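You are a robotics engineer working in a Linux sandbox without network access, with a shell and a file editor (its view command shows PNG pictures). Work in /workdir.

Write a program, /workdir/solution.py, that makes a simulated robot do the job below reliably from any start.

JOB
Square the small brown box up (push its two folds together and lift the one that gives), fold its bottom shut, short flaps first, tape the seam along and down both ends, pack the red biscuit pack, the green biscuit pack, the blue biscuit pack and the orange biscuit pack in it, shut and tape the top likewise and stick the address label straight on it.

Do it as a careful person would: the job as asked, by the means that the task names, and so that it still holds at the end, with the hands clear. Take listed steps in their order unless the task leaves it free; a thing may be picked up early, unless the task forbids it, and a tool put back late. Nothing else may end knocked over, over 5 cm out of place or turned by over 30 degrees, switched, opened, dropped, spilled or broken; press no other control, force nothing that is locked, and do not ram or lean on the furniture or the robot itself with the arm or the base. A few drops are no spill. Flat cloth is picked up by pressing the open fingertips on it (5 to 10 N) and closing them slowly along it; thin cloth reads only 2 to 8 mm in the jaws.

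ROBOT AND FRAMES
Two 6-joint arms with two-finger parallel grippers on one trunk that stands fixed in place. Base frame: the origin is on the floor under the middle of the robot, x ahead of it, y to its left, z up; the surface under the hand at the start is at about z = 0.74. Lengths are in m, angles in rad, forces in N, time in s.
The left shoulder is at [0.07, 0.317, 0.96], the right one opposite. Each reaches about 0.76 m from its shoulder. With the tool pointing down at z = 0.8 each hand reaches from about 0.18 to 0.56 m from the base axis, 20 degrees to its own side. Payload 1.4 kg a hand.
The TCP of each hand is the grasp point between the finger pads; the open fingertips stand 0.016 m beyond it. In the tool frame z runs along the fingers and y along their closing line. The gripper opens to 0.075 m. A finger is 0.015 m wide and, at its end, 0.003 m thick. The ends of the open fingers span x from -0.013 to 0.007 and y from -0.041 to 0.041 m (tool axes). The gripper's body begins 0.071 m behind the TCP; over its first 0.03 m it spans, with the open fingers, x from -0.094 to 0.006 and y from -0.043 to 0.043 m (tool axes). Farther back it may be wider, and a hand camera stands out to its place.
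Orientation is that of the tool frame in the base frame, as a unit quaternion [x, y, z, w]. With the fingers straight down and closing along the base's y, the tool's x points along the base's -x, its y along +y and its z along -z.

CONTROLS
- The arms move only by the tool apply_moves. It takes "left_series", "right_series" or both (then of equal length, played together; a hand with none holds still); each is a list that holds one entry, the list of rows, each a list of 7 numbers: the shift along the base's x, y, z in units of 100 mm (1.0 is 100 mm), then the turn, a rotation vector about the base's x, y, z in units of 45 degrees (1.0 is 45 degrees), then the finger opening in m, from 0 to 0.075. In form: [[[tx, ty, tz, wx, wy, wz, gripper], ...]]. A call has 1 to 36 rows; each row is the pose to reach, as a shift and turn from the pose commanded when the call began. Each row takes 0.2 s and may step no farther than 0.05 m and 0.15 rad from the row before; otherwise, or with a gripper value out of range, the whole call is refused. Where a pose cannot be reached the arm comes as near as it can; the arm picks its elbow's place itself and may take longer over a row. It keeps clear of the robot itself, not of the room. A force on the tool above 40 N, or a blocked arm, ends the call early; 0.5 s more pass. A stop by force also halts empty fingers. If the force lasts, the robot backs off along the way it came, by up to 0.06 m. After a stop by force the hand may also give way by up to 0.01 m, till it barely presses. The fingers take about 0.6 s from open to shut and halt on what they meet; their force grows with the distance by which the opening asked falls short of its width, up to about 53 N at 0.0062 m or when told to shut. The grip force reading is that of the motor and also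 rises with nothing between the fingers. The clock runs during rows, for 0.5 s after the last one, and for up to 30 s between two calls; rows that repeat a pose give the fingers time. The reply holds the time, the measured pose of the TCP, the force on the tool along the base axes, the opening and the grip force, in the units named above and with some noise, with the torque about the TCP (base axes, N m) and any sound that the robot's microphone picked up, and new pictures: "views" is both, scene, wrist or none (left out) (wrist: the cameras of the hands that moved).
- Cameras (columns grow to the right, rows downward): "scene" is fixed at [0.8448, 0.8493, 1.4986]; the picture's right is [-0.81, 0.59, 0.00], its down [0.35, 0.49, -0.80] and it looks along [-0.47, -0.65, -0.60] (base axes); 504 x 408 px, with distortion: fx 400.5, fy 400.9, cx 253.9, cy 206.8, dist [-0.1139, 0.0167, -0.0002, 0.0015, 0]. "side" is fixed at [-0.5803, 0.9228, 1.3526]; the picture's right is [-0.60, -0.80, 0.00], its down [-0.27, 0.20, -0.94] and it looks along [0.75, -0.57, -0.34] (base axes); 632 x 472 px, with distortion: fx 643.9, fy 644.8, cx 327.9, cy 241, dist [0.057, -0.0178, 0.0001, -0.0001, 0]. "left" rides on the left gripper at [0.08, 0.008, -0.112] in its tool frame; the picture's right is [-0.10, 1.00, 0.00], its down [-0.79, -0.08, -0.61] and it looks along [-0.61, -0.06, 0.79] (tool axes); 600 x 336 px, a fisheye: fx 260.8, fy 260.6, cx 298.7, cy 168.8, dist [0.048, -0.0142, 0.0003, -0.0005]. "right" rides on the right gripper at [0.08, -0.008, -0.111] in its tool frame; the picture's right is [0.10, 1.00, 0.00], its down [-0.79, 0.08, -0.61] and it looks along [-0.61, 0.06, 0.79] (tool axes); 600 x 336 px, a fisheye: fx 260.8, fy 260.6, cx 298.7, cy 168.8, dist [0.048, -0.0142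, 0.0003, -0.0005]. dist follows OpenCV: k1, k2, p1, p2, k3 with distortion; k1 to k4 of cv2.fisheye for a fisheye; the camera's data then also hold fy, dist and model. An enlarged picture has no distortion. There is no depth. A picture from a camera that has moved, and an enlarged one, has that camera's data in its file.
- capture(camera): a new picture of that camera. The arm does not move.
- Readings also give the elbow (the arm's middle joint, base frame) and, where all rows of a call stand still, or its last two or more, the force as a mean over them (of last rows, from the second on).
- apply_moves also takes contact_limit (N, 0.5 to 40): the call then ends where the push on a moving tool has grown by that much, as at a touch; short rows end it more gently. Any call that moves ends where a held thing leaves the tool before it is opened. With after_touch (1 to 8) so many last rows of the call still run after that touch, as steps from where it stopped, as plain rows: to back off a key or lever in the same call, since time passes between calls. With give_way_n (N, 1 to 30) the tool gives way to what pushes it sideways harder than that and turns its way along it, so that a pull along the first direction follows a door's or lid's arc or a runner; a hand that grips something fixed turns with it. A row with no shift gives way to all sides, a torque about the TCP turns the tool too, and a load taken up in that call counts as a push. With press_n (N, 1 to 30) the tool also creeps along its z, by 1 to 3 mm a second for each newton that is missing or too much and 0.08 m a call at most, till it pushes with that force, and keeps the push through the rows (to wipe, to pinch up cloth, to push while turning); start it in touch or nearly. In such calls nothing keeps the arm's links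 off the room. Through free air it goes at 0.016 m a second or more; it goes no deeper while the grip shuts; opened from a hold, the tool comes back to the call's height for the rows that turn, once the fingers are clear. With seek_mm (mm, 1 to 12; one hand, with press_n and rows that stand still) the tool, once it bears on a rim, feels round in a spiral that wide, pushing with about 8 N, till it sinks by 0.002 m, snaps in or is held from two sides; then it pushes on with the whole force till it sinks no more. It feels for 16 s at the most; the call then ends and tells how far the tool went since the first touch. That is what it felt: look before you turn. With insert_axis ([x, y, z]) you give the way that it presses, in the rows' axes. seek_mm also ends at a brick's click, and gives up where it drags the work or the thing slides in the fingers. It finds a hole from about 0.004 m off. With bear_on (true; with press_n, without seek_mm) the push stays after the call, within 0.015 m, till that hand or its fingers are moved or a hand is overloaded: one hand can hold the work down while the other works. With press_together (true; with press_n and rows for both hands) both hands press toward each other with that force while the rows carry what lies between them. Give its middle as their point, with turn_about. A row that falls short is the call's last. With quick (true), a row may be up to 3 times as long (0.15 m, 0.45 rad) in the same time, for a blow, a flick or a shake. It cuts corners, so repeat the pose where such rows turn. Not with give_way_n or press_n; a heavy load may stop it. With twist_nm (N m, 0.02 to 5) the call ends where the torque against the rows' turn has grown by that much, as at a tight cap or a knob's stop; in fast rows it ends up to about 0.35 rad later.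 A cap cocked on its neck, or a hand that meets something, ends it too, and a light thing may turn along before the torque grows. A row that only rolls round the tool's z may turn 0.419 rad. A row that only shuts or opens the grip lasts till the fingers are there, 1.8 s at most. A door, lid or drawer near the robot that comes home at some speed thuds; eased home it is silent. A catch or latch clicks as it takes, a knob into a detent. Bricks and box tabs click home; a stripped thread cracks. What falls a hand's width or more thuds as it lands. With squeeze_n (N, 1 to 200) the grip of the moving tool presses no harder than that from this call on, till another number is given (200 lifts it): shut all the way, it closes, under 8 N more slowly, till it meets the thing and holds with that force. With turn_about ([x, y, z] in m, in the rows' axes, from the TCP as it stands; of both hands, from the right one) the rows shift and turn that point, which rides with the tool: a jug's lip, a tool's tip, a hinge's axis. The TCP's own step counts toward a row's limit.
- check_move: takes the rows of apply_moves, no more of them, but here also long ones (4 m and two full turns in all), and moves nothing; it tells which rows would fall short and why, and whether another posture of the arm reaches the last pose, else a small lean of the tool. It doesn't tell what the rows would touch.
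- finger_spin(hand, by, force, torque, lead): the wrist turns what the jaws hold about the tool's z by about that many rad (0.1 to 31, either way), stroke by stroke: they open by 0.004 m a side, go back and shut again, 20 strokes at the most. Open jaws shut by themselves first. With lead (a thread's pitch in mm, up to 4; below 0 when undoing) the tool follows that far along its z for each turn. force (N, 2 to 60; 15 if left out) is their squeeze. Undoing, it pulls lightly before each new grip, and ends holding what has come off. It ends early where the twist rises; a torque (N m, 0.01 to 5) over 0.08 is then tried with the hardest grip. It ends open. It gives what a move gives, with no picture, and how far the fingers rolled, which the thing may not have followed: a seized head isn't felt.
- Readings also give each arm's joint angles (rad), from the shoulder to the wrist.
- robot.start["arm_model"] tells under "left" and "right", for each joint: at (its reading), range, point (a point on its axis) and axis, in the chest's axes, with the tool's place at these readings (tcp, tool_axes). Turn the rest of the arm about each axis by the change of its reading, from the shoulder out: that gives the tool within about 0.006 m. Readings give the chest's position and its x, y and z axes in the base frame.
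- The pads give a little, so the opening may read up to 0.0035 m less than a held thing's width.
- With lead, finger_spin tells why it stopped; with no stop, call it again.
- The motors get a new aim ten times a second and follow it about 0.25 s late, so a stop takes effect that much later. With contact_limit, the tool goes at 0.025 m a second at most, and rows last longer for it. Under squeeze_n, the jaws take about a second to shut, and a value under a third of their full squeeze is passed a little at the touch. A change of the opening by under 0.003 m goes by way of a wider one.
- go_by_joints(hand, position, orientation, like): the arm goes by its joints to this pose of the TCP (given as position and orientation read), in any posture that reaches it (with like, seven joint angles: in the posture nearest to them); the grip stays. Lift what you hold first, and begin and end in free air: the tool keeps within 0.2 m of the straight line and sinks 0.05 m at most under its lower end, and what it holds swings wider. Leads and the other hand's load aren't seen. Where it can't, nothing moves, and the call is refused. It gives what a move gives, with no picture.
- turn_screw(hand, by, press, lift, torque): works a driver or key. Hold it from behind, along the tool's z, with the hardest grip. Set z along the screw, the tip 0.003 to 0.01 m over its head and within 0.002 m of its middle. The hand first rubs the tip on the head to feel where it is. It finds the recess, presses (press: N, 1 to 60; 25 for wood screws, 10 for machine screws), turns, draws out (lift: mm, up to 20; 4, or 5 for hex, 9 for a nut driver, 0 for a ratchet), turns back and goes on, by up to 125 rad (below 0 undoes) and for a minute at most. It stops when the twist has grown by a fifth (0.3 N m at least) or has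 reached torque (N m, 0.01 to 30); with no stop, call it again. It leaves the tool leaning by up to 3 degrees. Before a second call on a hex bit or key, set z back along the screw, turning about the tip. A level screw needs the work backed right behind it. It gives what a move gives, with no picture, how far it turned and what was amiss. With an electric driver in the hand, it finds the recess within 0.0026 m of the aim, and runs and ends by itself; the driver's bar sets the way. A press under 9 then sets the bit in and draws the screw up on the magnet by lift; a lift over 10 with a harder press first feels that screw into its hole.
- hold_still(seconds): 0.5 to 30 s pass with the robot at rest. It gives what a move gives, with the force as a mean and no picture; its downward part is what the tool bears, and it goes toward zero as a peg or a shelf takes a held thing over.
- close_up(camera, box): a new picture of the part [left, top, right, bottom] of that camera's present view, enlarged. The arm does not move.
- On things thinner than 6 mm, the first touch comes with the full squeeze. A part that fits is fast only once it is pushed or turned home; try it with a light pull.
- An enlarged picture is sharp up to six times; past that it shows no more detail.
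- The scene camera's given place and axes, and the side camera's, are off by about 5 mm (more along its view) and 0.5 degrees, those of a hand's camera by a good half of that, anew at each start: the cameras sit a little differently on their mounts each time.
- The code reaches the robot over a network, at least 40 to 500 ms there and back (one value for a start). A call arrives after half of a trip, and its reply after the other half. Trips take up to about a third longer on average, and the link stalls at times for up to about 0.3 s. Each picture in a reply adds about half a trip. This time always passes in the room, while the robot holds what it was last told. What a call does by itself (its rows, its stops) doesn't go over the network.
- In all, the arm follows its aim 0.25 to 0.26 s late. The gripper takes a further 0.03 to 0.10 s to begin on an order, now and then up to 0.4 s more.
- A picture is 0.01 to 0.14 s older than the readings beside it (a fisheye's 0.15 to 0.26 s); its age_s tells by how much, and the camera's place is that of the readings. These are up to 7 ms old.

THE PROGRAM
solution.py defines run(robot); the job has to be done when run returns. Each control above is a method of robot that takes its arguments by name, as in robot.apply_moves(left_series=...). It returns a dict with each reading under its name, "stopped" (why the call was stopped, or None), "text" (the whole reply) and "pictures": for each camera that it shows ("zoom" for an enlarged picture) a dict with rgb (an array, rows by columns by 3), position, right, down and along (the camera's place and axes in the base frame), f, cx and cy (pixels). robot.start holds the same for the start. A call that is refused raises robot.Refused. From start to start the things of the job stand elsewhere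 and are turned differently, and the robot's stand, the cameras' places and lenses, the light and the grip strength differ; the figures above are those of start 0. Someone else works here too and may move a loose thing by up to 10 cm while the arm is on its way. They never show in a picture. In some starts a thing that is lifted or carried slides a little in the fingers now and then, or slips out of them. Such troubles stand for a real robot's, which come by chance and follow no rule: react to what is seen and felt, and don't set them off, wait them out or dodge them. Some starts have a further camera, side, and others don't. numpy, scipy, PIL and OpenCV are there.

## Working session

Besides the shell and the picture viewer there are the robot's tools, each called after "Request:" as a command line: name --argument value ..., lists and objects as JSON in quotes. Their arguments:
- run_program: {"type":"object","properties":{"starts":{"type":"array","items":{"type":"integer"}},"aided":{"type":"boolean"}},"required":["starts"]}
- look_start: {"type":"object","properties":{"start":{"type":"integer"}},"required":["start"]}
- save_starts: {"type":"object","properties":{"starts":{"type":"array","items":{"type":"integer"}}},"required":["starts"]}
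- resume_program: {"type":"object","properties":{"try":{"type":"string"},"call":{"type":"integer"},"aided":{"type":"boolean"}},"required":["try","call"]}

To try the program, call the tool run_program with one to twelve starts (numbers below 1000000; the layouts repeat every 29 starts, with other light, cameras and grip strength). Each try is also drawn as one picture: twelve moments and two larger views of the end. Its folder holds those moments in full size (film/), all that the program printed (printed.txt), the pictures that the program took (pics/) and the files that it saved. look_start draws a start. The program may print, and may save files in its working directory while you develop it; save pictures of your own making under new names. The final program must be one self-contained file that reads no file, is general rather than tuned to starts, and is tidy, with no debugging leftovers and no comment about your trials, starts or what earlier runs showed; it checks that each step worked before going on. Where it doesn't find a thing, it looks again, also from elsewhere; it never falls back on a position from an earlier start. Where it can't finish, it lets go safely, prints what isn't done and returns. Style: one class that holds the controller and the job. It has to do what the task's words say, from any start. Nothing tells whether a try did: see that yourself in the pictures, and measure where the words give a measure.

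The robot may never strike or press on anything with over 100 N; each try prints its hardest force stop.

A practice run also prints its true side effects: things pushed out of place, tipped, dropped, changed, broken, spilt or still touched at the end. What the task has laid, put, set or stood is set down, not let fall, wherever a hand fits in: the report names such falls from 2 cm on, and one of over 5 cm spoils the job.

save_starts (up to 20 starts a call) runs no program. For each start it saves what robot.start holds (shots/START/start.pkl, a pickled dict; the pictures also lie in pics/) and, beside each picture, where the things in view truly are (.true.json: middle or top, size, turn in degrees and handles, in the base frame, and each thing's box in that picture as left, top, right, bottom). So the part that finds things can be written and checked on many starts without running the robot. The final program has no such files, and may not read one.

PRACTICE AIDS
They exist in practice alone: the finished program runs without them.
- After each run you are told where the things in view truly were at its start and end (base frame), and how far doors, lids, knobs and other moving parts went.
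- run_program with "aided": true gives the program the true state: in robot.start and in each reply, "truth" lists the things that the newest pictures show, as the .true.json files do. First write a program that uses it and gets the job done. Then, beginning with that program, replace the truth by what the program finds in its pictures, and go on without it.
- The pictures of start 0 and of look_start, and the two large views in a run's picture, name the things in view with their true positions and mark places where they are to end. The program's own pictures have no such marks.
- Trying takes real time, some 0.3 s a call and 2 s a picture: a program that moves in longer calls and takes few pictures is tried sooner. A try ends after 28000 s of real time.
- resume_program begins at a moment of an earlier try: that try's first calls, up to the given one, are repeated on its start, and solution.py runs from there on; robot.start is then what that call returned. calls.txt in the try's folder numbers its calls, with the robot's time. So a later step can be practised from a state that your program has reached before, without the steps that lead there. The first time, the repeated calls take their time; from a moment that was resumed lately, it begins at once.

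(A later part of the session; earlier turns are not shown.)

```bash
cd /workdir && cat src/10_base.py src/40_start.py
```

```text
"""Square up the small brown box, tape its bottom, pack it, tape its top and label it.

Lengths are in m and forces in N. Angles are in degrees, joint angles in rad.
A hand's way is a list of (position, axes, opening, force); a None or a missing entry keeps its value.
"""
import re
from contextlib import suppress
from functools import lru_cache, partial
from itertools import product
from types import SimpleNamespace

import cv2
import numpy as np
from scipy.ndimage import map_coordinates
from scipy.spatial.transform import Rotation

EX, EY, UP = np.eye(3)
FLAT = np.array([1.0, 1.0, 0.0])
ZERO = np.zeros(3)
DEG = np.pi / 180


def rot(vector):
    return cv2.Rodrigues(np.asarray(vector, float) * DEG)[0]


def rx(angle):
    return rot(angle * EX)


def ry(angle):
    return rot(angle * EY)


def rz(angle):
    return rot(angle * UP)


def turn_of(axes):
    return Rotation.from_matrix(axes).as_rotvec() / DEG


def sin(angle):
    return np.sin(angle * DEG)


def cos(angle):
    return np.cos(angle * DEG)


def norm(vector):
    return np.linalg.norm(vector, axis=-1)


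def unit(vector):
    return vector / (norm(vector)[..., None] + 1e-12)


def heading(vector):
    return np.arctan2(vector[1], vector[0]) / DEG


def wrap(angle, period=360):
    return (angle + period / 2) % period - period / 2


def aim(yaw=0.0, tilt=0.0):
    """Tool axes with the fingers down, tilted towards the heading yaw."""
    return rz(yaw) @ ry(180 - tilt)


def inward(arm, tilt, forward=0.0):
    """Tool axes with the fingers down, tilted towards the other hand and then forward."""
    return ry(-forward) @ rx(-arm.side * tilt) @ aim()


def by_tip(axes, tip, y=0.0, z=0.016):
    """The tool pose that puts its point (0, y, z) at tip."""
    return tip - y * axes[:, 1] - z * axes[:, 2], axes


class Packer:
    """The controller and the job. A step that cannot be done raises RuntimeError."""

    # The arms: joint ranges, stiffness (N m / rad) and the lag that friction causes.
    LOW = np.array([-2.583, -1.536, 0.33, -1.536, 0.035, -2.059])
    HIGH = np.array([3.019, 2.059, 3.054, 1.536, 3.107, 2.059])
    STIFFNESS = np.array([80.0, 80.0, 80.0, 10.0, 10.0, 10.0])
    LAG = np.array([0.35, 1.12, 1.15, 1.35, 1.0, 1.05]) * DEG
    HAND = np.array([[0.044, 0, 0.1664], [0.0455, 0, 0.1645]])  # wrist to TCP, as read and as seen
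    PLAY = np.array([0.17, 0.08, 0.06, 0.14, 0.25, 0.25])

    CALIBRATION = [(-10, -10, 130, 35, 65, -25), (-10, 35, 100, 75, 30, 5), (40, 50, 40, 75, 85, -95),
                   (60, 20, 115, 55, 145, -75), (85, 30, 85, 65, 140, 105)]

    TABLE = 0.74
    CARD, FLAP, SLOT = 0.0035, 0.075, 0.004
    ROLLER = np.array([0.2345, -0.0345, 0])  # in the gun's frame: x along the handle, z towards the hub
    NOISE = 3.0  # px, of one edge point
    SURE = 0.55  # the share of its edges by which a thing counts as seen
    ON_TABLE = (0.008, 0.008, 0.0005, 3, 0.2, 0.2)
    LOOSE = (0.008, 0.008, 0.004, 3, 2, 2)
    IN_HAND = (0.004, 0.004, 0.004, 3, 3, 3)
    PACKS = {"red": (8, 12), "green": (110, 45), "blue": (218, 35), "orange": (30, 8)}  # hue and its leeway
    STATES = {"flat": dict(lying=-1, rack=-88), "tube": dict(lying=-1, rack=-12), "standing": dict(rack=-8),
              "upright": dict(lower=90), "shut": dict(upper=[90] * 4), "lying": dict(lying=1, upper=[90] * 4)}
    SHAPES = {
        **dict.fromkeys(PACKS, [((0, 0, 0), (0.05, 0.098, 0.038))]),
        "pack board": [((0, 0, 0), (0.2, 0.28, 0.008))],
        "tape board": [((0, 0, 0), (0.34, 0.3, 0.008))],
        "label": [((0, 0, 0), (0.114, 0.076, 0.0001))],
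        "feeder": [((0, 0, 0), (0.114, 0.076, 0.0001)), ((0.03, 0, -0.038), (0.108, 0.118, 0.073))],
        "gun": [((0.007, 0, 0), (0.122, 0.02, 0.031)), ((0.131, 0.028, 0), (0.104, 0.048)),
                ((0.131, 0.028, 0), (0.073, 0.05)), (ROLLER, (0.024, 0.052)),
                ((0, 0, -0.028), ((0.06, 0.043), (0.06, -0.011), (0.238, -0.032), (0.241, -0.025), (0.163, 0.043), 0.002))],
    }

    def __init__(self, robot):
        self.robot = robot
        self.reply = robot.start
        self.random = np.random.default_rng(0)
        self.lenses = dict(robot.start["pictures"])
        self.fixed = [name for name in ("scene", "side") if name in self.lenses]
        self.left, self.right = self.arms = [
            SimpleNamespace(name=name, side=side, aim=(None, None, 0.075, ZERO), load=None, lever=ZERO)
            for name, side in (("left", 1), ("right", -1))]
        self.known, self.slots, self.doubt = {}, {}, np.zeros((0, 0))
        self.things, self.shapes, self.heard, self.retaken, self.gun_home = {}, dict(self.SHAPES), [], [], None
        for arm in self.arms:
            self.assume(arm.name + " joints", [0, 0.4, 0.1, 0.7, 0, 0], [0.9, 0.7, 0.7, 2.2, 2.2, 3.2])
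            self.assume(arm.name + " foot", [0.003, -0.001, 0, 0, -0.6, 0], [0.009, 0.003, 0.003, 0.3, 0.5, 0.1])
            self.assume(arm.name + " play", np.zeros(6), self.PLAY)
            self.assume(arm.name, [0, 0.001, -0.001, 0, 0, 0], [0.002, 0.002, 0.003] + [0.2] * 3)
            self.adopt(arm)
        for name in self.fixed:
            self.assume(name, np.zeros(6), [0.004, 0.004, 0.008] + [0.35] * 3)

    def assume(self, name, mean, spread):
        """Set what is believed of a thing or an error, and forget what was seen of it."""
        if name not in self.slots:
            self.slots[name] = len(self.doubt) + np.arange(len(mean))
            self.doubt = np.pad(self.doubt, (0, len(mean)))
        slots = self.slots[name]
        self.known[name] = np.array(mean, float)
        self.doubt[slots], self.doubt[:, slots] = 0, 0
        self.doubt[slots, slots] = np.square(spread)

    # ------------------------------------------------------------------ arm model

    def forward(self, arm, q, known=None):
        """TCP, tool axes and the places of shoulder, elbow and wrist joints; with known errors, the true ones."""
        q, foot, swing = q / DEG, np.array([0.06, 0.3 * arm.side, 0.96]), np.eye(3)
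        if known:
            q = q + known[arm.name + " joints"] + known[arm.name + " play"]
            foot, swing = foot + known[arm.name + " foot"][:3], rot(known[arm.name + " foot"][3:])
        swing = swing @ rz(-arm.side * q[0])
        shoulder = foot + 0.02 * swing[:, 0]
        elbow = shoulder + swing @ ry(q[1]) @ [0, 0, 0.264]
        wrist = elbow + swing @ ry(q[1] + q[2]) @ [-0.06, 0, 0.245]
        pitch = swing @ ry(q[1] + q[2] + q[3] - 90)
        knuckle = wrist + 0.0739 * pitch[:, 0]
        axes = pitch @ rz(arm.side * (q[4] - 90)) @ rx(-arm.side * q[5]) @ ry(90)
        return knuckle + axes @ self.HAND[1 if known else 0], axes, (shoulder, elbow, wrist, knuckle)

    def inverse(self, arm, p, axes):
        """The joint readings at which the tool truly has this pose, and how far they stay inside their ranges."""
        foot = self.known[arm.name + " foot"]
        w = (p - axes @ self.HAND[1] - [0.06, 0.3 * arm.side, 0.96] - foot[:3]) @ rot(foot[3:])
        local = rz(-heading(w)) @ rot(-foot[3:]) @ axes
        yaw = np.arcsin(np.clip(local[1, 2], -1, 1))
        pitch = np.arctan2(-local[2, 2], local[0, 2])
        rest = (ry(pitch / DEG) @ rz(yaw / DEG)).T @ local
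        out, high = norm(w[:2]) - 0.02 - 0.0739 * np.cos(pitch), w[2] + 0.0739 * np.sin(pitch)
        upper, lower, span = 0.264, 0.25224, np.hypot(out, high)
        bend = np.arccos(np.clip((span ** 2 - upper ** 2 - lower ** 2) / (2 * upper * lower), -1, 1))
        lift = np.arctan2(out, high) - np.arctan2(lower * np.sin(bend), upper + lower * np.cos(bend))
        bend += 0.24017
        q = np.array([-arm.side * heading(w) * DEG, lift, bend, pitch + np.pi / 2 - lift - bend,
                      np.pi / 2 + arm.side * yaw, -arm.side * np.arctan2(rest[1, 0], -rest[2, 0])])
        q -= (self.known[arm.name + " joints"] + self.known[arm.name + " play"]) * DEG
        return q, min((q - self.LOW).min(), (self.HIGH - q).min())

    def torques(self, arm, q, force, lever):
        """Joint torques that push with force at the point lever (tool axes)."""
        p, axes, (shoulder, elbow, wrist, knuckle) = self.forward(arm, q)
        across = rz(-arm.side * q[0] / DEG)[:, 1]
        spin = np.array([-arm.side * UP, across, across, across,
                         arm.side * np.cross(unit(knuckle - wrist), across), -arm.side * axes[:, 2]])
        pivots = np.array([[0.06, 0.3 * arm.side, 0.96], shoulder, elbow, wrist, knuckle, knuckle])
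        return (spin * np.cross(p + axes @ lever - pivots, force)).sum(1)

    def joints(self, arm):
        return np.delete(self.reply[arm.name + "_joint angles"], 2)

    def pose(self, arm):
        """Where the tool is, by the readings and the errors that the cameras found."""
        return self.forward(arm, self.joints(arm), self.known)[:2]

    def reading(self, arm):
        return (np.array(self.reply[arm.name + "_position"]),
                Rotation.from_quat(self.reply[arm.name + "_orientation"]).as_matrix())

    def width(self, arm):
        return self.reply[arm.name + "_width"]

    def body(self, arm, q, width):
        """The arm and its hand as balls (x, y, z, radius)."""
        p, axes, (shoulder, elbow, wrist, knuckle) = self.forward(arm, q, self.known)
        hand = [np.linspace((-0.044, 0, -0.115, 0.032), (-0.044, 0, -0.166, 0.034), 4),
                np.linspace((0, 0, -0.118, 0.007), (0.07, 0, -0.118, 0.007), 7),
                np.linspace((-0.008, -0.032, -0.064, 0.01), (-0.008, 0.032, -0.064, 0.01), 7)]
        hand += [np.linspace((-0.008, y, -0.084, 0.014), (-0.081, y, -0.084, 0.014), 6)
                 for y in (-0.03, -0.01, 0.01, 0.03)]
        hand += [np.linspace((0.003, s * (width / 2 + 0.002), 0.013, 0.003),
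                             (x, s * (width / 2 + 0.011), -0.055, 0.011), 12)
                 for s in (-1, 1) for x in (-0.003, -0.02, -0.037, -0.055, -0.085)]
        hand = np.vstack(hand + [(0.087, 0, -0.118, 0.018)])
        hand[:, :3] = p + hand[:, :3] @ axes.T
        across = rz(-arm.side * q[0] / DEG)[:, 1]
        crook = elbow + 0.05 * np.cross(unit(wrist - elbow), across)
        motor = knuckle + 0.06 * np.cross(unit(knuckle - wrist), across)
        links = [np.linspace((*a, 0.043), (*b, 0.038), n) for a, b, n in
                 ((shoulder, elbow, 12), (crook, wrist, 12), (wrist, knuckle, 3), (knuckle, motor, 3))]
        return np.vstack([hand] + links)

    # ------------------------------------------------------------------ moving

    def call(self, control, **arguments):
        reply = getattr(self.robot, control)(**arguments)
        if "left_position" in reply:
            self.reply = reply
        self.heard += re.findall(r"\b(?:rip|snap)\b", reply["text"])
        return reply

    def adopt(self, arm):
        """After a stop the robot's command is the measured pose."""
        arm.sent = self.reading(arm)
        arm.course = self.joints(arm)
        arm.trend = np.zeros(6)
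        arm.aim = (*self.pose(arm), arm.aim[2], ZERO)

    def sync(self, arm, p, axes):
        """Go by joints, after which the robot's command is known."""
        q = self.inverse(arm, p, axes)[0]
        sent = self.forward(arm, q)[:2]
        self.call("go_by_joints", hand=arm.name, position=sent[0].tolist(),
                  orientation=Rotation.from_matrix(sent[1]).as_quat().tolist())
        arm.sent, arm.course, arm.trend = sent, q, np.zeros(6)
        arm.aim = (p, axes, arm.aim[2], ZERO)

    @staticmethod
    def blend(a, b, share):
        return (a[0] + share * (b[0] - a[0]), rot(share * turn_of(b[1] @ a[1].T)) @ a[1],
                *(u + share * (v - u) for u, v in zip(a[2:], b[2:])))

    def refine(self, legs, step, turn):
        """Cut the legs (one list of the hands' waypoints for each moment) into short rows."""
        rows = []
        for before, after in zip(legs, legs[1:]):
            need = max(max(norm(b[0] - a[0]) / step, norm(turn_of(b[1] @ a[1].T)) / turn,
                           *(norm(v - u) / 3 for u, v in zip(a[3:], b[3:]))) for a, b in zip(before, after))
            count = max(1, int(np.ceil(need - 1e-6)))
            rows += [[self.blend(a, b, (i + 1) / count) for a, b in zip(before, after)] for i in range(count)]
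        return rows

    def command(self, arm, p, axes, grip, force):
        """The pose to command so that the soft joints reach p and axes and push with force."""
        q = self.inverse(arm, *self.easy(arm, p, axes, 0.02))[0]
        torque = self.torques(arm, q, force, arm.lever)
        if arm.load:
            torque += self.torques(arm, q, arm.load[0] * UP, arm.load[1])
        arm.trend = np.clip(arm.trend + (q - arm.course) / (0.15 * DEG), -1, 1)
        arm.course = q
        q = np.clip(q + self.LAG * arm.trend + torque / self.STIFFNESS, self.LOW + 0.01, self.HIGH - 0.01)
        return (*self.forward(arm, q)[:2], grip)

    def move(self, left=None, right=None, step=0.025, turn=4.6, hold=0, **options):
        """Play the hands' ways together."""
        arms, ways = zip(*[(arm, way if isinstance(way, list) else [way])
                           for arm, way in zip(self.arms, (left, right)) if way is not None])
        legs = [[arm.aim for arm in arms]]
        for i in range(max(map(len, ways))):
            legs.append([tuple(old if new is None else new
                               for old, new in zip(last, (*way[min(i, len(way) - 1)], *[None] * 4)))
                         for last, way in zip(legs[-1], ways)])
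        path = self.refine(legs, step, turn)
        rows = [[self.command(arm, *point) for arm, point in zip(arms, row)] for row in path + path[-1:] * hold]
        rows = self.refine([[(*arm.sent, arm.aim[2]) for arm in arms]] + rows, 0.048, 8.3)
        for arm, point in zip(arms, legs[-1]):
            arm.aim = point
        while rows:
            series = np.array([[[*(p - arm.sent[0]) * 10, *turn_of(axes @ arm.sent[1].T) / 45, np.clip(grip, 0, 0.075)]
                                for arm, (p, axes, grip) in zip(arms, row)] for row in rows[:36]])
            count = int(np.argmax(np.append(norm(series[..., 3:6]).max(1) > 3.6, True)))
            reply = self.call("apply_moves", **options,
                              **{arm.name + "_series": [series[:count, i].tolist()] for i, arm in enumerate(arms)})
            for arm, point in zip(arms, rows[count - 1]):
                arm.sent = point[:2]
            rows = rows[count:]
            if reply["stopped"] or "out of reach" in reply["text"]:
                for arm in self.arms if reply["stopped"] else arms:
                    self.adopt(arm)
                raise RuntimeError(reply["stopped"] or "a pose is out of reach")

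    def go(self, arm, *way, **options):
        """Move one hand along its waypoints."""
        self.move(**{arm.name: list(way)}, **options)

    def both(self, ways, arms=None, **options):
        """Move both hands, or these; ways(arm) gives each one's waypoints."""
        self.move(**{arm.name: ways(arm) for arm in arms or self.arms}, **options)

    def swing(self, arm, p, axes, grip=None, **options):
        """Move one hand in a straight line in joint space."""
        a, b = self.inverse(arm, *arm.aim[:2])[0], self.inverse(arm, p, axes)[0]
        way = [(*self.forward(arm, q, self.known)[:2], grip, ZERO) for q in np.linspace(a, b, 7)[1:]]
        self.go(arm, *way, **{"turn": 7.5, "step": 0.04, **options})

    def easy(self, arm, p, axes, margin=0.05):
        """The pose, leaned as far as the ranges of elbow and wrist need."""
        for _ in range(14):
            q = self.inverse(arm, p, axes)[0]
            outward = max((self.LOW[2] - q[2]) / 4 + margin, q[3] - self.HIGH[3] + margin, 0) / DEG
            lean = outward or min(q[3] - self.LOW[3] - margin, 0) / DEG
            if abs(lean) < 0.1:
                break
            axes = rot(-np.clip(0.6 * lean, -3, 3) * rz(-arm.side * q[0] / DEG)[:, 1]) @ axes
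        return p, axes

    # ------------------------------------------------------------------ getting ready

    @staticmethod
    def aside(arm):
        """The pose in which a hand hides the least from the fixed cameras."""
        return ((np.array([0.09, 0.58, 0.99]), aim(86, 12)) if arm.side > 0 else
                (np.array([0.25, -0.33, 1.02]), aim(-8, 15)))

    def park(self):
        for arm in self.arms:
            self.sync(arm, *self.aside(arm))

    def watch(self, arm):
        """The pose from which a hand's camera overlooks the middle of the table."""
        return np.array([0.28, 0.26 * arm.side, 1.0]), aim(-35 * arm.side, 25)

    def stand_back(self, arms=None):
        """Lift the hands clear and take them to their watching poses."""
        for arm in arms or self.arms:
            p, axes = arm.aim[:2]
            back = p - 0.03 * axes[:, 2]
            high = back * FLAT + max(back[2], 0.96, self.known.get("box", ZERO)[2] + 0.165) * UP
            self.go(arm, (back, None, None, ZERO), self.easy(arm, high, axes))
        for arm in arms or self.arms:
            self.swing(arm, *self.watch(arm))
            with suppress(self.robot.Refused):
                self.sync(arm, *self.watch(arm))

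    def expect_box(self, at, yaw, lying=0, rack=0.0, upper=(0, 0, 0, 0), lower=0, loose=(3, 3, 3, 3), doubt=1.0):
        """The box stands on its lower flaps, or lies with its upper end towards (-1) or away from (1) the robot."""
        height = self.CARD + 0.075 * cos(rack) if lying else 0.05 if lower else 0.048 + self.FLAP
        flat = abs(rack) > 80
        spread = np.array([0.008, 0.008, 0.001, 3, 0.4, 0.4]) * [doubt, doubt, 1, doubt, 1, 1]
        self.expect("box", [*at[:2], self.TABLE + height], yaw, ry(90 * lying), spread, [rack, *upper] + [lower] * 4,
                    [0.5] * 9 if flat else [1.5 if lower or min(upper) > 80 else 7, *loose] + [1.5] * 4)

    def review(self, *states):
        """Look for the box anew, in any of these states. Gives the number of the one that it is in."""
        at, yaw = self.known["box"][:3], self.known["box"][3]
        guesses = [partial(self.expect_box, at, yaw, **state) for state in states]
        for radius, turn in ((0.14, 40), (0.24, 90)):
            best = self.choose(self.shots((*self.fixed, "left", "right"), at, radius + 0.14), "box", guesses, radius, turn)
            if best is not None:
                self.take_frame()
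                return best
        raise RuntimeError("cannot find the box")

    def has_become(self, before, after):
        return self.review(self.STATES[before], self.STATES[after]) == 1

    def search_table(self, name, area, radius, turn):
        """Find a thing for the first time, near the pictures' area or else with all cameras."""
        if self.find(area, name, radius, turn):
            return
        for arm in self.arms:
            self.sync(arm, *self.watch(arm))
        found = self.find(self.shots((*self.fixed, "left", "right"), self.known[name][:3], 0.35), name, 1.5 * radius, turn)
        self.park()
        if not found:
            raise RuntimeError(f"cannot find the {name}")

    def survey(self):
        """Find everything on the table."""
        self.park()
        area = self.shots(["scene"], np.array([0.48, -0.35, 0.78]), 0.26)
        self.expect("gun", (0.39, -0.3, 0.777), 5)
        self.search_table("gun", area, 0.16, 46)
        x, y = self.known["gun"][:2]
        self.expect("feeder", (x + 0.14, y - 0.135, 0.823))
        self.search_table("feeder", area, 0.12, 46)
        middle, frame = self.placed("feeder")
        self.expect("tape board", (middle + frame @ [-0.045, 0.08, 0]) * FLAT + 0.744 * UP, heading(frame[:, 0]))
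        self.search_table("tape board", area, 0.03, 8)
        area = self.shots(["scene"], np.array([0.47, 0.1, 0.75]), 0.31)
        self.expect_box((0.47, 0.1), 0, -1, -88)
        self.search_table("box", area, 0.18, 180)
        area = self.shots(["scene"], np.array([0.47, 0.46, 0.77]), 0.24)
        for name in self.PACKS:
            self.expect(name, (0.47, 0.46, 0.767))
            self.search_table(name, area, 0.2, 90)
        self.expect("pack board", [*np.mean([self.known[name][:2] for name in self.PACKS], 0), 0.744])
        self.search_table("pack board", area, 0.05, 90)

    def calibrate(self):
        """Look at the things from several postures, which tells the errors of arms and cameras."""
        self.survey()
        for arm in self.arms:
            good = 0
            for q in self.CALIBRATION:
                self.swing(arm, *self.forward(arm, np.array(q) * DEG, self.known)[:2])
                good += self.fit(self.shots([arm.name]), list(self.things), self.SURE) > self.SURE
            self.swing(arm, *self.watch(arm))
            if good < 3:
                raise RuntimeError(f"cannot calibrate the {arm.name} arm")
        right = self.outline(self.solids("tape board", self.known))[0][:, 1].max()
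        left = self.outline(self.solids("pack board", self.known))[0][:, 1].min()
        self.corridor = right, left
        self.spot = np.array([0.43, max(min(0.03, left - 0.2), right + 0.16), 0])
        self.taping_yaw = max(62, 57 + 100 * self.spot[1])
```

```bash
cd /workdir && cat src/20_vision.py src/25_shapes.py src/30_fit.py src/35_find.py
```

```text
    # ------------------------------------------------------------------ cameras

    def picture(self, name, point=None, radius=0.15):
        """A picture of that camera, or an enlarged one of what lies within radius of point."""
        if point is None:
            shot = self.call("capture", camera=name)["pictures"][name]
        else:
            lens = self.lenses[name]
            middle = self.project(lens, self.frame_of(lens), point)
            half = lens["f"] * radius / norm(point - lens["position"]) * np.array([1.2, 1.0])
            size = np.array(lens["rgb"].shape[1::-1])
            low = np.clip(middle - half, 0, size - 40)
            box = np.r_[low, np.clip(middle + half, low + 40, size)]
            shot = self.call("close_up", camera=name, box=box.astype(int).tolist())["pictures"]["zoom"]
        shot = dict(shot, name=name, joints={arm.name: self.joints(arm) for arm in self.arms},
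                    widths={arm.name: self.width(arm) for arm in self.arms})
        for arm in self.arms:
            if arm.name == name:
                p, axes = self.forward(arm, self.joints(arm))[:2]
                place, frame = self.frame_of(shot)
                shot["mount"] = axes.T @ (place - p), axes.T @ frame
        return shot

    @staticmethod
    def frame_of(shot):
        return np.array(shot["position"]), np.column_stack([shot["right"], shot["down"], shot["along"]])

    def camera(self, shot, known=None):
        """Where the camera truly stood, by what is known of its errors."""
        known, name = known or self.known, shot["name"]
        error = known[name]
        if name in self.fixed:
            place, frame = self.frame_of(shot)
            return place + self.frame_of(self.lenses[name])[1] @ error[:3], rot(error[3:]) @ frame
        p, axes = self.forward(getattr(self, name), shot["joints"][name], known)[:2]
        return p + axes @ (shot["mount"][0] + error[:3]), axes @ rot(error[3:]) @ shot["mount"][1]

    @staticmethod
    def project(shot, camera, points):
        x, y, z = np.moveaxis((points - camera[0]) @ camera[1], -1, 0)
        k = shot.get("dist")
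        if shot.get("model") == "fisheye":
            r = np.hypot(x, y) + 1e-12
            t = np.minimum(np.arctan2(r, z), 1.7)
            scale = t * (1 + k[0] * t ** 2 + k[1] * t ** 4 + k[2] * t ** 6 + k[3] * t ** 8) / r
            x, y = x * scale, y * scale
        else:
            x, y = x / np.maximum(z, 0.01), y / np.maximum(z, 0.01)
            if shot.get("model") == "radial":
                r2 = np.minimum(x * x + y * y, 1.5)
                scale = 1 + k[0] * r2 + k[1] * r2 ** 2 + k[4] * r2 ** 3
                x, y = (x * scale + 2 * k[2] * x * y + k[3] * (r2 + 2 * x * x),
                        y * scale + 2 * k[3] * x * y + k[2] * (r2 + 2 * y * y))
        return np.stack([shot["f"] * x + shot["cx"], shot.get("fy", shot["f"]) * y + shot["cy"]], -1)

    # ------------------------------------------------------------------ shapes

    def expect(self, name, middle, yaw=0.0, stance=np.eye(3), spread=ON_TABLE, more=(), more_spread=()):
        """Say where a thing should be. Its unknowns: middle, yaw, two tilts, then those of its shape."""
        self.things[name] = stance
        self.assume(name, [*middle, yaw, 0, 0, *more], [*spread, *more_spread])

    def placed(self, name, known=None):
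        """The middle and the axes of a thing."""
        values = (known or self.known)[name]
        return values[:3], rz(values[3]) @ ry(values[4]) @ rx(values[5]) @ self.things[name]

    def solids(self, name, known):
        """A thing as prisms (middle, axes, size). A size is a diameter, two sides or corners, then a height."""
        middle, axes = self.placed(name, known)
        if name == "box":
            parts = self.panels(*known[name][6:])
        else:
            parts = [(np.array(part[0]), np.eye(3), part[1]) for part in self.shapes[name]]
        return [(middle + axes @ place, axes @ turn, size) for place, turn, size in parts]

    def panels(self, rack, *flaps):
        """Walls and flaps (far, left, near, right; upper ones first). The seam runs along y."""
        panels = []
        across = rz(rack) @ EX
        for i, (place, along) in enumerate([(0.075 * across, EY), (0.11 * EY, -across),
                                            (-0.075 * across, -EY), (-0.11 * EY, across)]):
            axes = np.column_stack([np.cross(along, UP), along, UP])
            place = place + self.CARD / 2 * axes[:, 0]
            length, height = (0.15, 0.0445) if i % 2 else (0.22, 0.048)
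            panels.append((place, axes, (self.CARD, length, 2 * height)))
            for end, angle in ((1, flaps[i]), (-1, flaps[i + 4])):
                turned = axes @ ry(-end * angle)
                panels.append((place + end * (height * UP + self.FLAP / 2 * turned[:, 2]), turned,
                               (self.CARD, length - self.SLOT, self.FLAP)))
        return panels

    @staticmethod
    @lru_cache(None)
    def prism(size):
        """A solid's edge points with points a little farther along, and its faces' normals and distances."""
        *plan, height = size
        if len(plan) == 1:
            angles = np.linspace(0, 360, int(plan[0] * 500), endpoint=False)
            plan = np.c_[cos(angles), sin(angles)] * plan / 2
        elif len(plan) == 2:
            plan = np.array([(-1, -1), (1, -1), (1, 1), (-1, 1)]) * plan / 2
        corners, half = np.pad(plan, ((0, 0), (0, 1))), height / 2 * UP
        sides = np.roll(corners, -1, 0) - corners
        lines = [(corner + end, side) for corner, side in zip(corners, sides) for end in (-half, half)]
        lines += [(corner - half, 2 * half) for corner in corners if len(corners) < 8]
        points = [[start + (i + 0.5 + ahead) / count * line for ahead in (0, 0.01)]
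                  for start, line in lines for count in [round(norm(line) / 0.008)] for i in range(count)]
        normals = unit(np.cross(sides, UP))
        return (np.array(points).swapaxes(0, 1), np.vstack([normals, UP, -UP]),
                np.r_[(normals * corners).sum(1), height / 2, height / 2])

    def outline(self, solids):
        return np.concatenate([middle + self.prism(size)[0] @ axes.T for middle, axes, size in solids], 1)

    def room(self, balls, but):
        """How far the balls stay from all things but that one."""
        gaps = [((balls[:, :3] - middle) @ axes @ self.prism(size)[1].T - self.prism(size)[2]).max(1) - balls[:, 3]
                for name in self.things if name != but for middle, axes, size in self.solids(name, self.known)]
        return np.min(gaps)

    def in_sight(self, name, eye, alone=False):
        """Which of a thing's edge points no solid hides from the eye."""
        solids = self.solids(name, self.known)
        points = self.outline(solids)[0]
        owner = np.concatenate([np.full(self.prism(solid[2])[0].shape[1], i) for i, solid in enumerate(solids)])
        others = [solid for other in self.things if other != name and name != "label" and not alone
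                  for solid in self.solids(other, self.known)]
        seen = np.ones(len(points), bool)
        if name == "box":  # a shut seam shows no edge
            x, _, z = ((points - self.placed(name)[0]) @ self.placed(name)[1]).T
            seen = (np.abs(x) > 0.012) | (np.where(z > 0, *self.known[name][[7, 11]]) < 86)
        for i, (middle, axes, size) in enumerate(solids + others):
            grow = np.where((owner == i) | (i >= len(solids)), -0.0002, 0.0005)[:, None]
            _, normals, distances = self.prism(size)
            rates = unit(eye - points) @ axes @ normals.T + 1e-9
            meets = (distances + grow - (points - middle) @ axes @ normals.T) / rates
            seen &= np.where(rates < 0, meets, 0).max(1, initial=0) >= np.where(rates > 0, meets, np.inf).min(1)
        return seen

    # ------------------------------------------------------------------ fitting shapes to pictures

    def edges(self, shot, blur=0):
        """Edge strength in eight directions; blurred, it is taken relative to its surroundings."""
        work = shot.setdefault("work", {})
        if not work:
            image = cv2.GaussianBlur(np.log(shot["rgb"].astype(np.float32) + 20), (0, 0), 0.9)
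            gx, gy = (cv2.Sobel(image, cv2.CV_32F, *order) / 8 for order in ((1, 0), (0, 1)))
            maps = np.array([norm(gx * float(cos(a)) + gy * float(sin(a))) for a in np.arange(8) * 22.5])
            level = 0.012 + 2 * np.median(maps[:, ::4, ::4])
            maps = np.maximum(maps - 0.6 * np.roll(maps, 4, 0), 0)
            work["clear"] = self.clear(shot)
            work[0] = maps / (maps + level) * work["clear"]
        if blur not in work:
            def smooth(image, sigma):
                return cv2.GaussianBlur(image, (0, 0), sigma)

            share = smooth(work["clear"], 2 * blur + 3) + 1e-3
            work[blur] = np.array([smooth(m - work["clear"] * smooth(m, 2 * blur + 3) / share, blur) for m in work[0]])
        return work[blur]

    def clear(self, shot):
        """1 where neither an arm nor the picture's rim is in the way."""
        height, width = shot["rgb"].shape[:2]
        mask = np.pad(np.ones((height - 4, width - 4), np.float32), 2)
        if shot.get("model") == "fisheye":
            rows, columns = np.ogrid[:height, :width]
            mask *= np.hypot(columns - shot["cx"], rows - shot["cy"]) < 290
        eye, axes = camera = self.camera(shot)
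        for arm in self.arms:
            own = arm.name == shot["name"]
            balls = self.body(arm, shot["joints"][arm.name], shot["widths"][arm.name])
            balls = balls[(balls[:, :3] - eye) @ axes[:, 2] > 0.055]
            radii = shot["f"] * (balls[:, 3] + (0.002 if own else 0.005)) / norm(balls[:, :3] - eye)
            for middle, radius in zip(self.project(shot, camera, balls[:, :3]), radii):
                cv2.circle(mask, tuple(np.clip(middle, -5000, 5000).astype(int).tolist()), int(radius + 2), 0, -1)
        return mask

    def pixels(self, shot, chosen, known):
        """Where the chosen edge points of each thing fall in the picture."""
        points = [self.outline(self.solids(name, known))[:, seen] for name, seen in chosen.items()]
        return self.project(shot, self.camera(shot, known), np.concatenate(points, 1))

    def linear(self, shot, names, keys):
        """Visible edge points: pixel, normal, direction, and the pixel's change with each unknown."""
        eye = self.camera(shot)[0]
        chosen = {name: self.in_sight(name, eye) for name in names}
        here, ahead = self.pixels(shot, chosen, self.known)
        owner = np.repeat(names, [seen.sum() for seen in chosen.values()])
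        slopes = []
        for key in keys:
            for step in np.eye(len(self.known[key])) * 1e-5:
                slope, known = np.zeros_like(here), {**self.known, key: self.known[key] + step}
                if key in chosen:
                    slope[owner == key] = self.pixels(shot, {key: chosen[key]}, known)[0] - here[owner == key]
                elif key.startswith(shot["name"]):
                    slope = self.pixels(shot, chosen, known)[0] - here
                slopes.append(slope / 1e-5)
        normal = unit(ahead - here)[:, ::-1] * [1, -1]
        keep = ((here > -30) & (here < np.array(shot["rgb"].shape[1::-1]) + 30)).all(1)
        return SimpleNamespace(shot=shot, pixel=here[keep], normal=normal[keep],
                               direction=np.round(heading(normal[keep].T) / 22.5).astype(int) % 8,
                               slope=np.stack(slopes, -1)[keep])

    def score(self, shot, blur, direction, pixel):
        maps = self.edges(shot, blur)
        x, y = (np.clip(pixel[..., i] + 0.5, 0, maps.shape[2 - i] - 1).astype(int) for i in (0, 1))
        return maps[direction, y, x].sum(-1)

    def search(self, views, root):
        """Draw guesses from the doubt, and narrow down on those whose edges match best."""
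        slopes = np.concatenate([np.einsum("ni,nik->nk", view.normal, view.slope) for view in views]) @ root
        sizes, modes = np.linalg.svd(slopes / np.sqrt(len(slopes)), full_matrices=False)[1:]
        modes = modes[:max(1, (sizes > 0.4).sum())]
        moves = [(view.slope[::2] @ root @ modes.T).reshape(-1, len(modes)).T.astype(np.float32) for view in views]
        results = []
        for _ in range(3):
            mean, doubt = np.zeros(len(modes)), np.eye(len(modes))
            for blur in [b for b in (6, 6, 4, 4, 4, 2.5, 2.5, 2.5) if b < norm(sizes)] + [1.5] * 3 + [0.8] * 3:
                guesses = self.random.multivariate_normal(mean, doubt, 500).astype(np.float32)
                scores = sum(self.score(view.shot, blur, view.direction[::2],
                                        view.pixel[::2] + (guesses @ move).reshape(500, -1, 2))
                             for view, move in zip(views, moves)) - 0.3 / blur * (guesses ** 2).sum(1)
                best = guesses[np.argsort(-scores)[:30]]
                mean, doubt = best.mean(0), 1.1 * np.cov(best.T).reshape(doubt.shape) + 0.15 * doubt
            results.append((scores.max(), mean @ modes))
        return max(results, key=lambda result: result[0])[1]

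    def misses(self, view, shift, reach):
        """How far along its normal each point is from the nearest edge, and how strong that is."""
        steps = np.arange(-reach, reach + 0.1, 0.25)
        at = (view.pixel + shift)[:, None] + steps[:, None] * view.normal[:, None]
        profile = map_coordinates(self.edges(view.shot), [view.direction[:, None] + 0 * steps, at[..., 1], at[..., 0]],
                                  order=1)
        profile = cv2.GaussianBlur(profile, (9, 1), 2, borderType=cv2.BORDER_REPLICATE)
        inner = profile[:, 1:-1]
        peaks = np.where((inner >= profile[:, :-2]) & (inner > profile[:, 2:]), inner, 0)
        best = np.argmax(peaks * np.exp(-0.5 * (steps[1:-1] / (0.6 * reach)) ** 2), 1)
        return steps[1:-1][best], peaks[np.arange(len(best)), best]

    def fit(self, shots, names, least=0.0):
        """Update what is known by the things' edges in the pictures. Gives the share of edges found."""
        keys = list(names) + [key for key in self.known if key.startswith(tuple(shot["name"] for shot in shots))]
        slots = np.concatenate([self.slots[key] for key in keys])
        root = np.linalg.cholesky(self.doubt[np.ix_(slots, slots)] + 1e-12 * np.eye(len(slots)))
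        spread = np.linalg.solve(root, self.doubt[slots]).T
        before, z = self.known, np.zeros(len(slots))
        for reaches in ((), (4, 4, 3), (3, 2.5, 2.5)):
            views = [view for view in (self.linear(shot, names, keys) for shot in shots) if len(view.pixel) > 2]
            if sum(len(view.pixel) for view in views) < 10:
                self.known = before
                return 0.0
            step = np.zeros(len(z)) if reaches else self.search(views, root)
            slopes = np.concatenate([np.einsum("ni,nik->nk", view.normal, view.slope) for view in views]) @ root
            for reach in reaches:
                miss, strength = np.concatenate([self.misses(view, view.slope @ root @ step, reach) for view in views], 1)
                weight = np.clip(2 * strength - 0.3, 0, 1) / (1 + (2.5 * miss / reach) ** 2) / self.NOISE ** 2
                sure = np.eye(len(z)) + slopes.T @ (weight[:, None] * slopes)
                step += np.linalg.solve(sure, slopes.T @ (weight * miss) - z - step)
            z += step
            self.known = {key: value + spread[self.slots[key]] @ z for key, value in before.items()}
        clear = np.concatenate([map_coordinates(view.shot["work"]["clear"], view.pixel.T[::-1], order=0)
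                                for view in views])
        share = ((strength > 0.25) & (np.abs(miss) < 1.6)).sum() / (clear.sum() + 8)
        if share < least:
            self.known = before
        else:
            self.doubt = self.doubt - spread @ (np.eye(len(z)) - np.linalg.inv(sure)) @ spread.T
        return share

    # ------------------------------------------------------------------ finding things

    def tint(self, shot, name):
        """How strongly each pixel has the colour of that pack."""
        hue, leeway = self.PACKS[name]
        hsv = cv2.cvtColor(shot["rgb"].astype(np.float32), cv2.COLOR_RGB2HSV)
        tint = cv2.blur(hsv[..., 1] * hsv[..., 2] * np.exp(-(wrap(hsv[..., 0] - hue) / leeway) ** 2), (9, 9))
        return tint / max(np.percentile(tint, 99.7), 20)

    def scan(self, shots, name, radius, turn):
        """The best few places and yaws for a thing within radius and turn of where it is expected."""
        start, found = self.known[name], []
        steps = np.arange(-radius, radius + 1e-6, 0.005)
        shifts = np.stack(np.meshgrid(steps, steps, [0]), -1).reshape(-1, 1, 3)
        tints = [self.tint(shot, name) if name in self.PACKS else None for shot in shots]
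        reach = norm(self.outline(self.solids(name, self.known))[0] - start[:3]).max()
        for yaw in start[3] + np.linspace(-turn, turn, 1 + 2 * int(turn * DEG * reach / 0.008)):
            self.known[name] = np.r_[start[:3], yaw, start[4:]]
            scores = 0
            for shot, tint in zip(shots, tints):
                camera = self.camera(shot)
                points = self.outline(self.solids(name, self.known))[:, self.in_sight(name, camera[0], alone=True)]
                points = points[:, self.random.permutation(points.shape[1])[:140]]
                here, ahead = self.project(shot, camera, points)
                direction = np.round(heading((ahead - here).T) / 22.5 + 4).astype(int) % 8
                blur = max(1.5, round(0.0025 * shot["f"] / norm(start[:3] - camera[0])))
                pixel = self.project(shot, camera, points[0] + shifts)
                scores = scores + self.score(shot, blur, direction, pixel) / len(here)
                if tint is not None:
                    inside = (pixel + pixel.mean(1, keepdims=True)) / 2
                    scores += 0.3 * map_coordinates(tint, inside[:, :20].T[::-1], order=0).mean(0)
            found += [(scores[i], np.r_[start[:3] + shifts[i, 0], yaw, start[4:]]) for i in np.argsort(-scores)[:6]]
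        self.known[name], best = start, []
        found.sort(key=lambda item: -item[0])
        twins = [self.known[other] for other in self.things if other != name and {name, other} <= set(self.PACKS)]
        found = [item for item in found if all(norm(item[1][:3] - twin[:3]) > 0.03 for twin in twins)]
        for score, values in found:
            if score >= 0.75 * found[0][0] and all(
                    norm(values[:2] - other[:2]) > 0.012 or abs(wrap(values[3] - other[3])) > 10 for other in best):
                best.append(values)
        return best[:4]

    def find(self, shots, name, radius=0.0, turn=0.0):
        """Fit a thing where it is expected and, if that is poor, search round about. Gives the share of edges found."""
        known, doubt = self.known, self.doubt
        results = [] if turn > 45 else [(self.fit(shots, [name]), self.known, self.doubt)]
        if radius and not (results and results[0][0] > 0.78):
            spread = np.sqrt(np.diag(doubt))[self.slots[name]]
            spread[[0, 1, 3]] = 0.004, 0.004, 2
            self.known = dict(known)
            for values in self.scan(shots, name, radius, turn):
                self.known, self.doubt = dict(known), doubt.copy()
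                self.assume(name, values, spread)
                results.append((self.fit(shots, [name]) - 0.02 * len(results), self.known, self.doubt))
        share, self.known, self.doubt = max(results + [(self.SURE, known, doubt)], key=lambda result: result[0])
        return share if share > self.SURE else 0.0

    def choose(self, shots, name, guesses, radius, turn):
        """Find a thing that may be in several states; each guess sets one up. Gives the one that fits best, or None."""
        known, doubt = self.known, self.doubt
        results = [(0.01, None, known, doubt, dict(self.things), dict(self.shapes))]
        for i, guess in enumerate(guesses):
            self.known, self.doubt = dict(known), doubt.copy()
            guess()
            share = self.find(shots, name, radius, turn)
            results.append((share, i, self.known, self.doubt, dict(self.things), dict(self.shapes)))
        _, best, self.known, self.doubt, self.things, self.shapes = max(results, key=lambda result: result[0])
        return best

    def shots(self, cameras, point=None, radius=0.2):
        """Pictures of the resting robot's cameras, those of the fixed ones enlarged round point."""
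        self.call("hold_still", seconds=0.5)
        for arm in self.arms:
            self.assume(arm.name + " play", np.zeros(6), self.PLAY)
        return [self.picture(name, point if name in self.fixed else None, radius) for name in cameras]

    def glance(self, name, cameras=("scene", "left", "right"), radius=0.0, turn=30):
        """Look for a thing from where the hands are."""
        points = self.outline(self.solids(name, self.known))[0]
        middle = (points.min(0) + points.max(0)) / 2
        shots = self.shots(cameras, middle, norm(points - middle).max() + 0.03 + radius / 2)
        return self.find(shots, name, radius, turn)

    def see(self, name, cameras=("scene", "left", "right")):
        """Look for a thing that may have been moved, if need be with the hands out of the way."""
        if not (self.glance(name, cameras, 0.12) or self.glance(name, sorted({*self.fixed, *cameras}), 0.12)):
            self.stand_back()
            if not self.glance(name, (*self.fixed, "left", "right"), 0.22, 90):
                raise RuntimeError(f"cannot find the {name}")

    def come_to(self, name, cameras, move):
        """Move up to a thing and look at it again, until it is where it was thought to be."""
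        for _ in range(4):
            values = self.known[name]
            self.assume(name, values, self.LOOSE if name in self.PACKS else self.ON_TABLE + (1,) * (len(values) - 6))
            move()
            aims = [arm.aim for arm in self.arms]
            self.see(name, cameras)
            change = self.known[name] - values
            if norm(change[:2]) < 0.015 and abs(change[3]) < 8 and all(
                    arm.aim is aimed for arm, aimed in zip(self.arms, aims)):
                return
        raise RuntimeError(f"the {name} does not stay in its place")

    # ------------------------------------------------------------------ holding things

    def grasped(self, arm, name, weight, centre=ZERO):
        """Note the tool's pose in the frame of the thing that it holds."""
        (p, axes), (middle, frame) = self.pose(arm), self.placed(name)
        arm.holds, arm.grasp = name, (frame.T @ (p - middle), frame.T @ axes)
        arm.load = weight, arm.grasp[1].T @ (centre - arm.grasp[0])

    @staticmethod
    def carrying(arm, place, frame, point=ZERO):
        """The tool pose that puts that point of the held thing at place."""
        return place + frame @ (arm.grasp[0] - point), frame @ arm.grasp[1]

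    def carried(self, arm, point=ZERO):
        """Where that point of the held thing is, and the thing's axes."""
        p, axes = self.pose(arm)
        frame = axes @ arm.grasp[1].T
        return p + frame @ (point - arm.grasp[0]), frame

    def check_grasp(self, arm, name, cameras):
        """See how the thing sits in the fingers now. Gives whether it was seen."""
        weight, centre = arm.load[0], arm.grasp[0] + arm.grasp[1] @ arm.load[1]
        if self.width(arm) < 0.01:
            raise RuntimeError(f"the {name} is not in the hand")
        for scale, more in ((1, ()), (3, self.fixed)):
            middle, frame = self.carried(arm)
            self.expect(name, middle, 0, frame, scale * np.array(self.IN_HAND))
            if self.glance(name, sorted({*cameras, *more})):
                self.grasped(arm, name, weight, centre)
                return True
        return False

    def close_on(self, arm, name, low, high, squeeze):
        """Lower the open hand round a thing and shut it, unless a finger lands on it."""
        p, axes = self.carrying(arm, *self.placed(name))
        opening = arm.aim[2]
        self.go(arm, (p + 0.03 * UP, axes), (p,), step=0.012, hold=1)
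        if self.pose(arm)[0][2] < p[2] + 0.008:
            self.go(arm, (None, None, 0), hold=5, squeeze_n=squeeze)
            if low < self.width(arm) < high:
                return
            self.go(arm, (None, None, opening), hold=2)
        self.go(arm, self.easy(arm, p + 0.07 * UP, axes))
        raise RuntimeError(f"missed the {name}")

    def let_go(self, arm, opening):
        arm.load, arm.lever = None, ZERO
        self.go(arm, (), hold=1)
        self.go(arm, (None, None, opening), hold=2)
```

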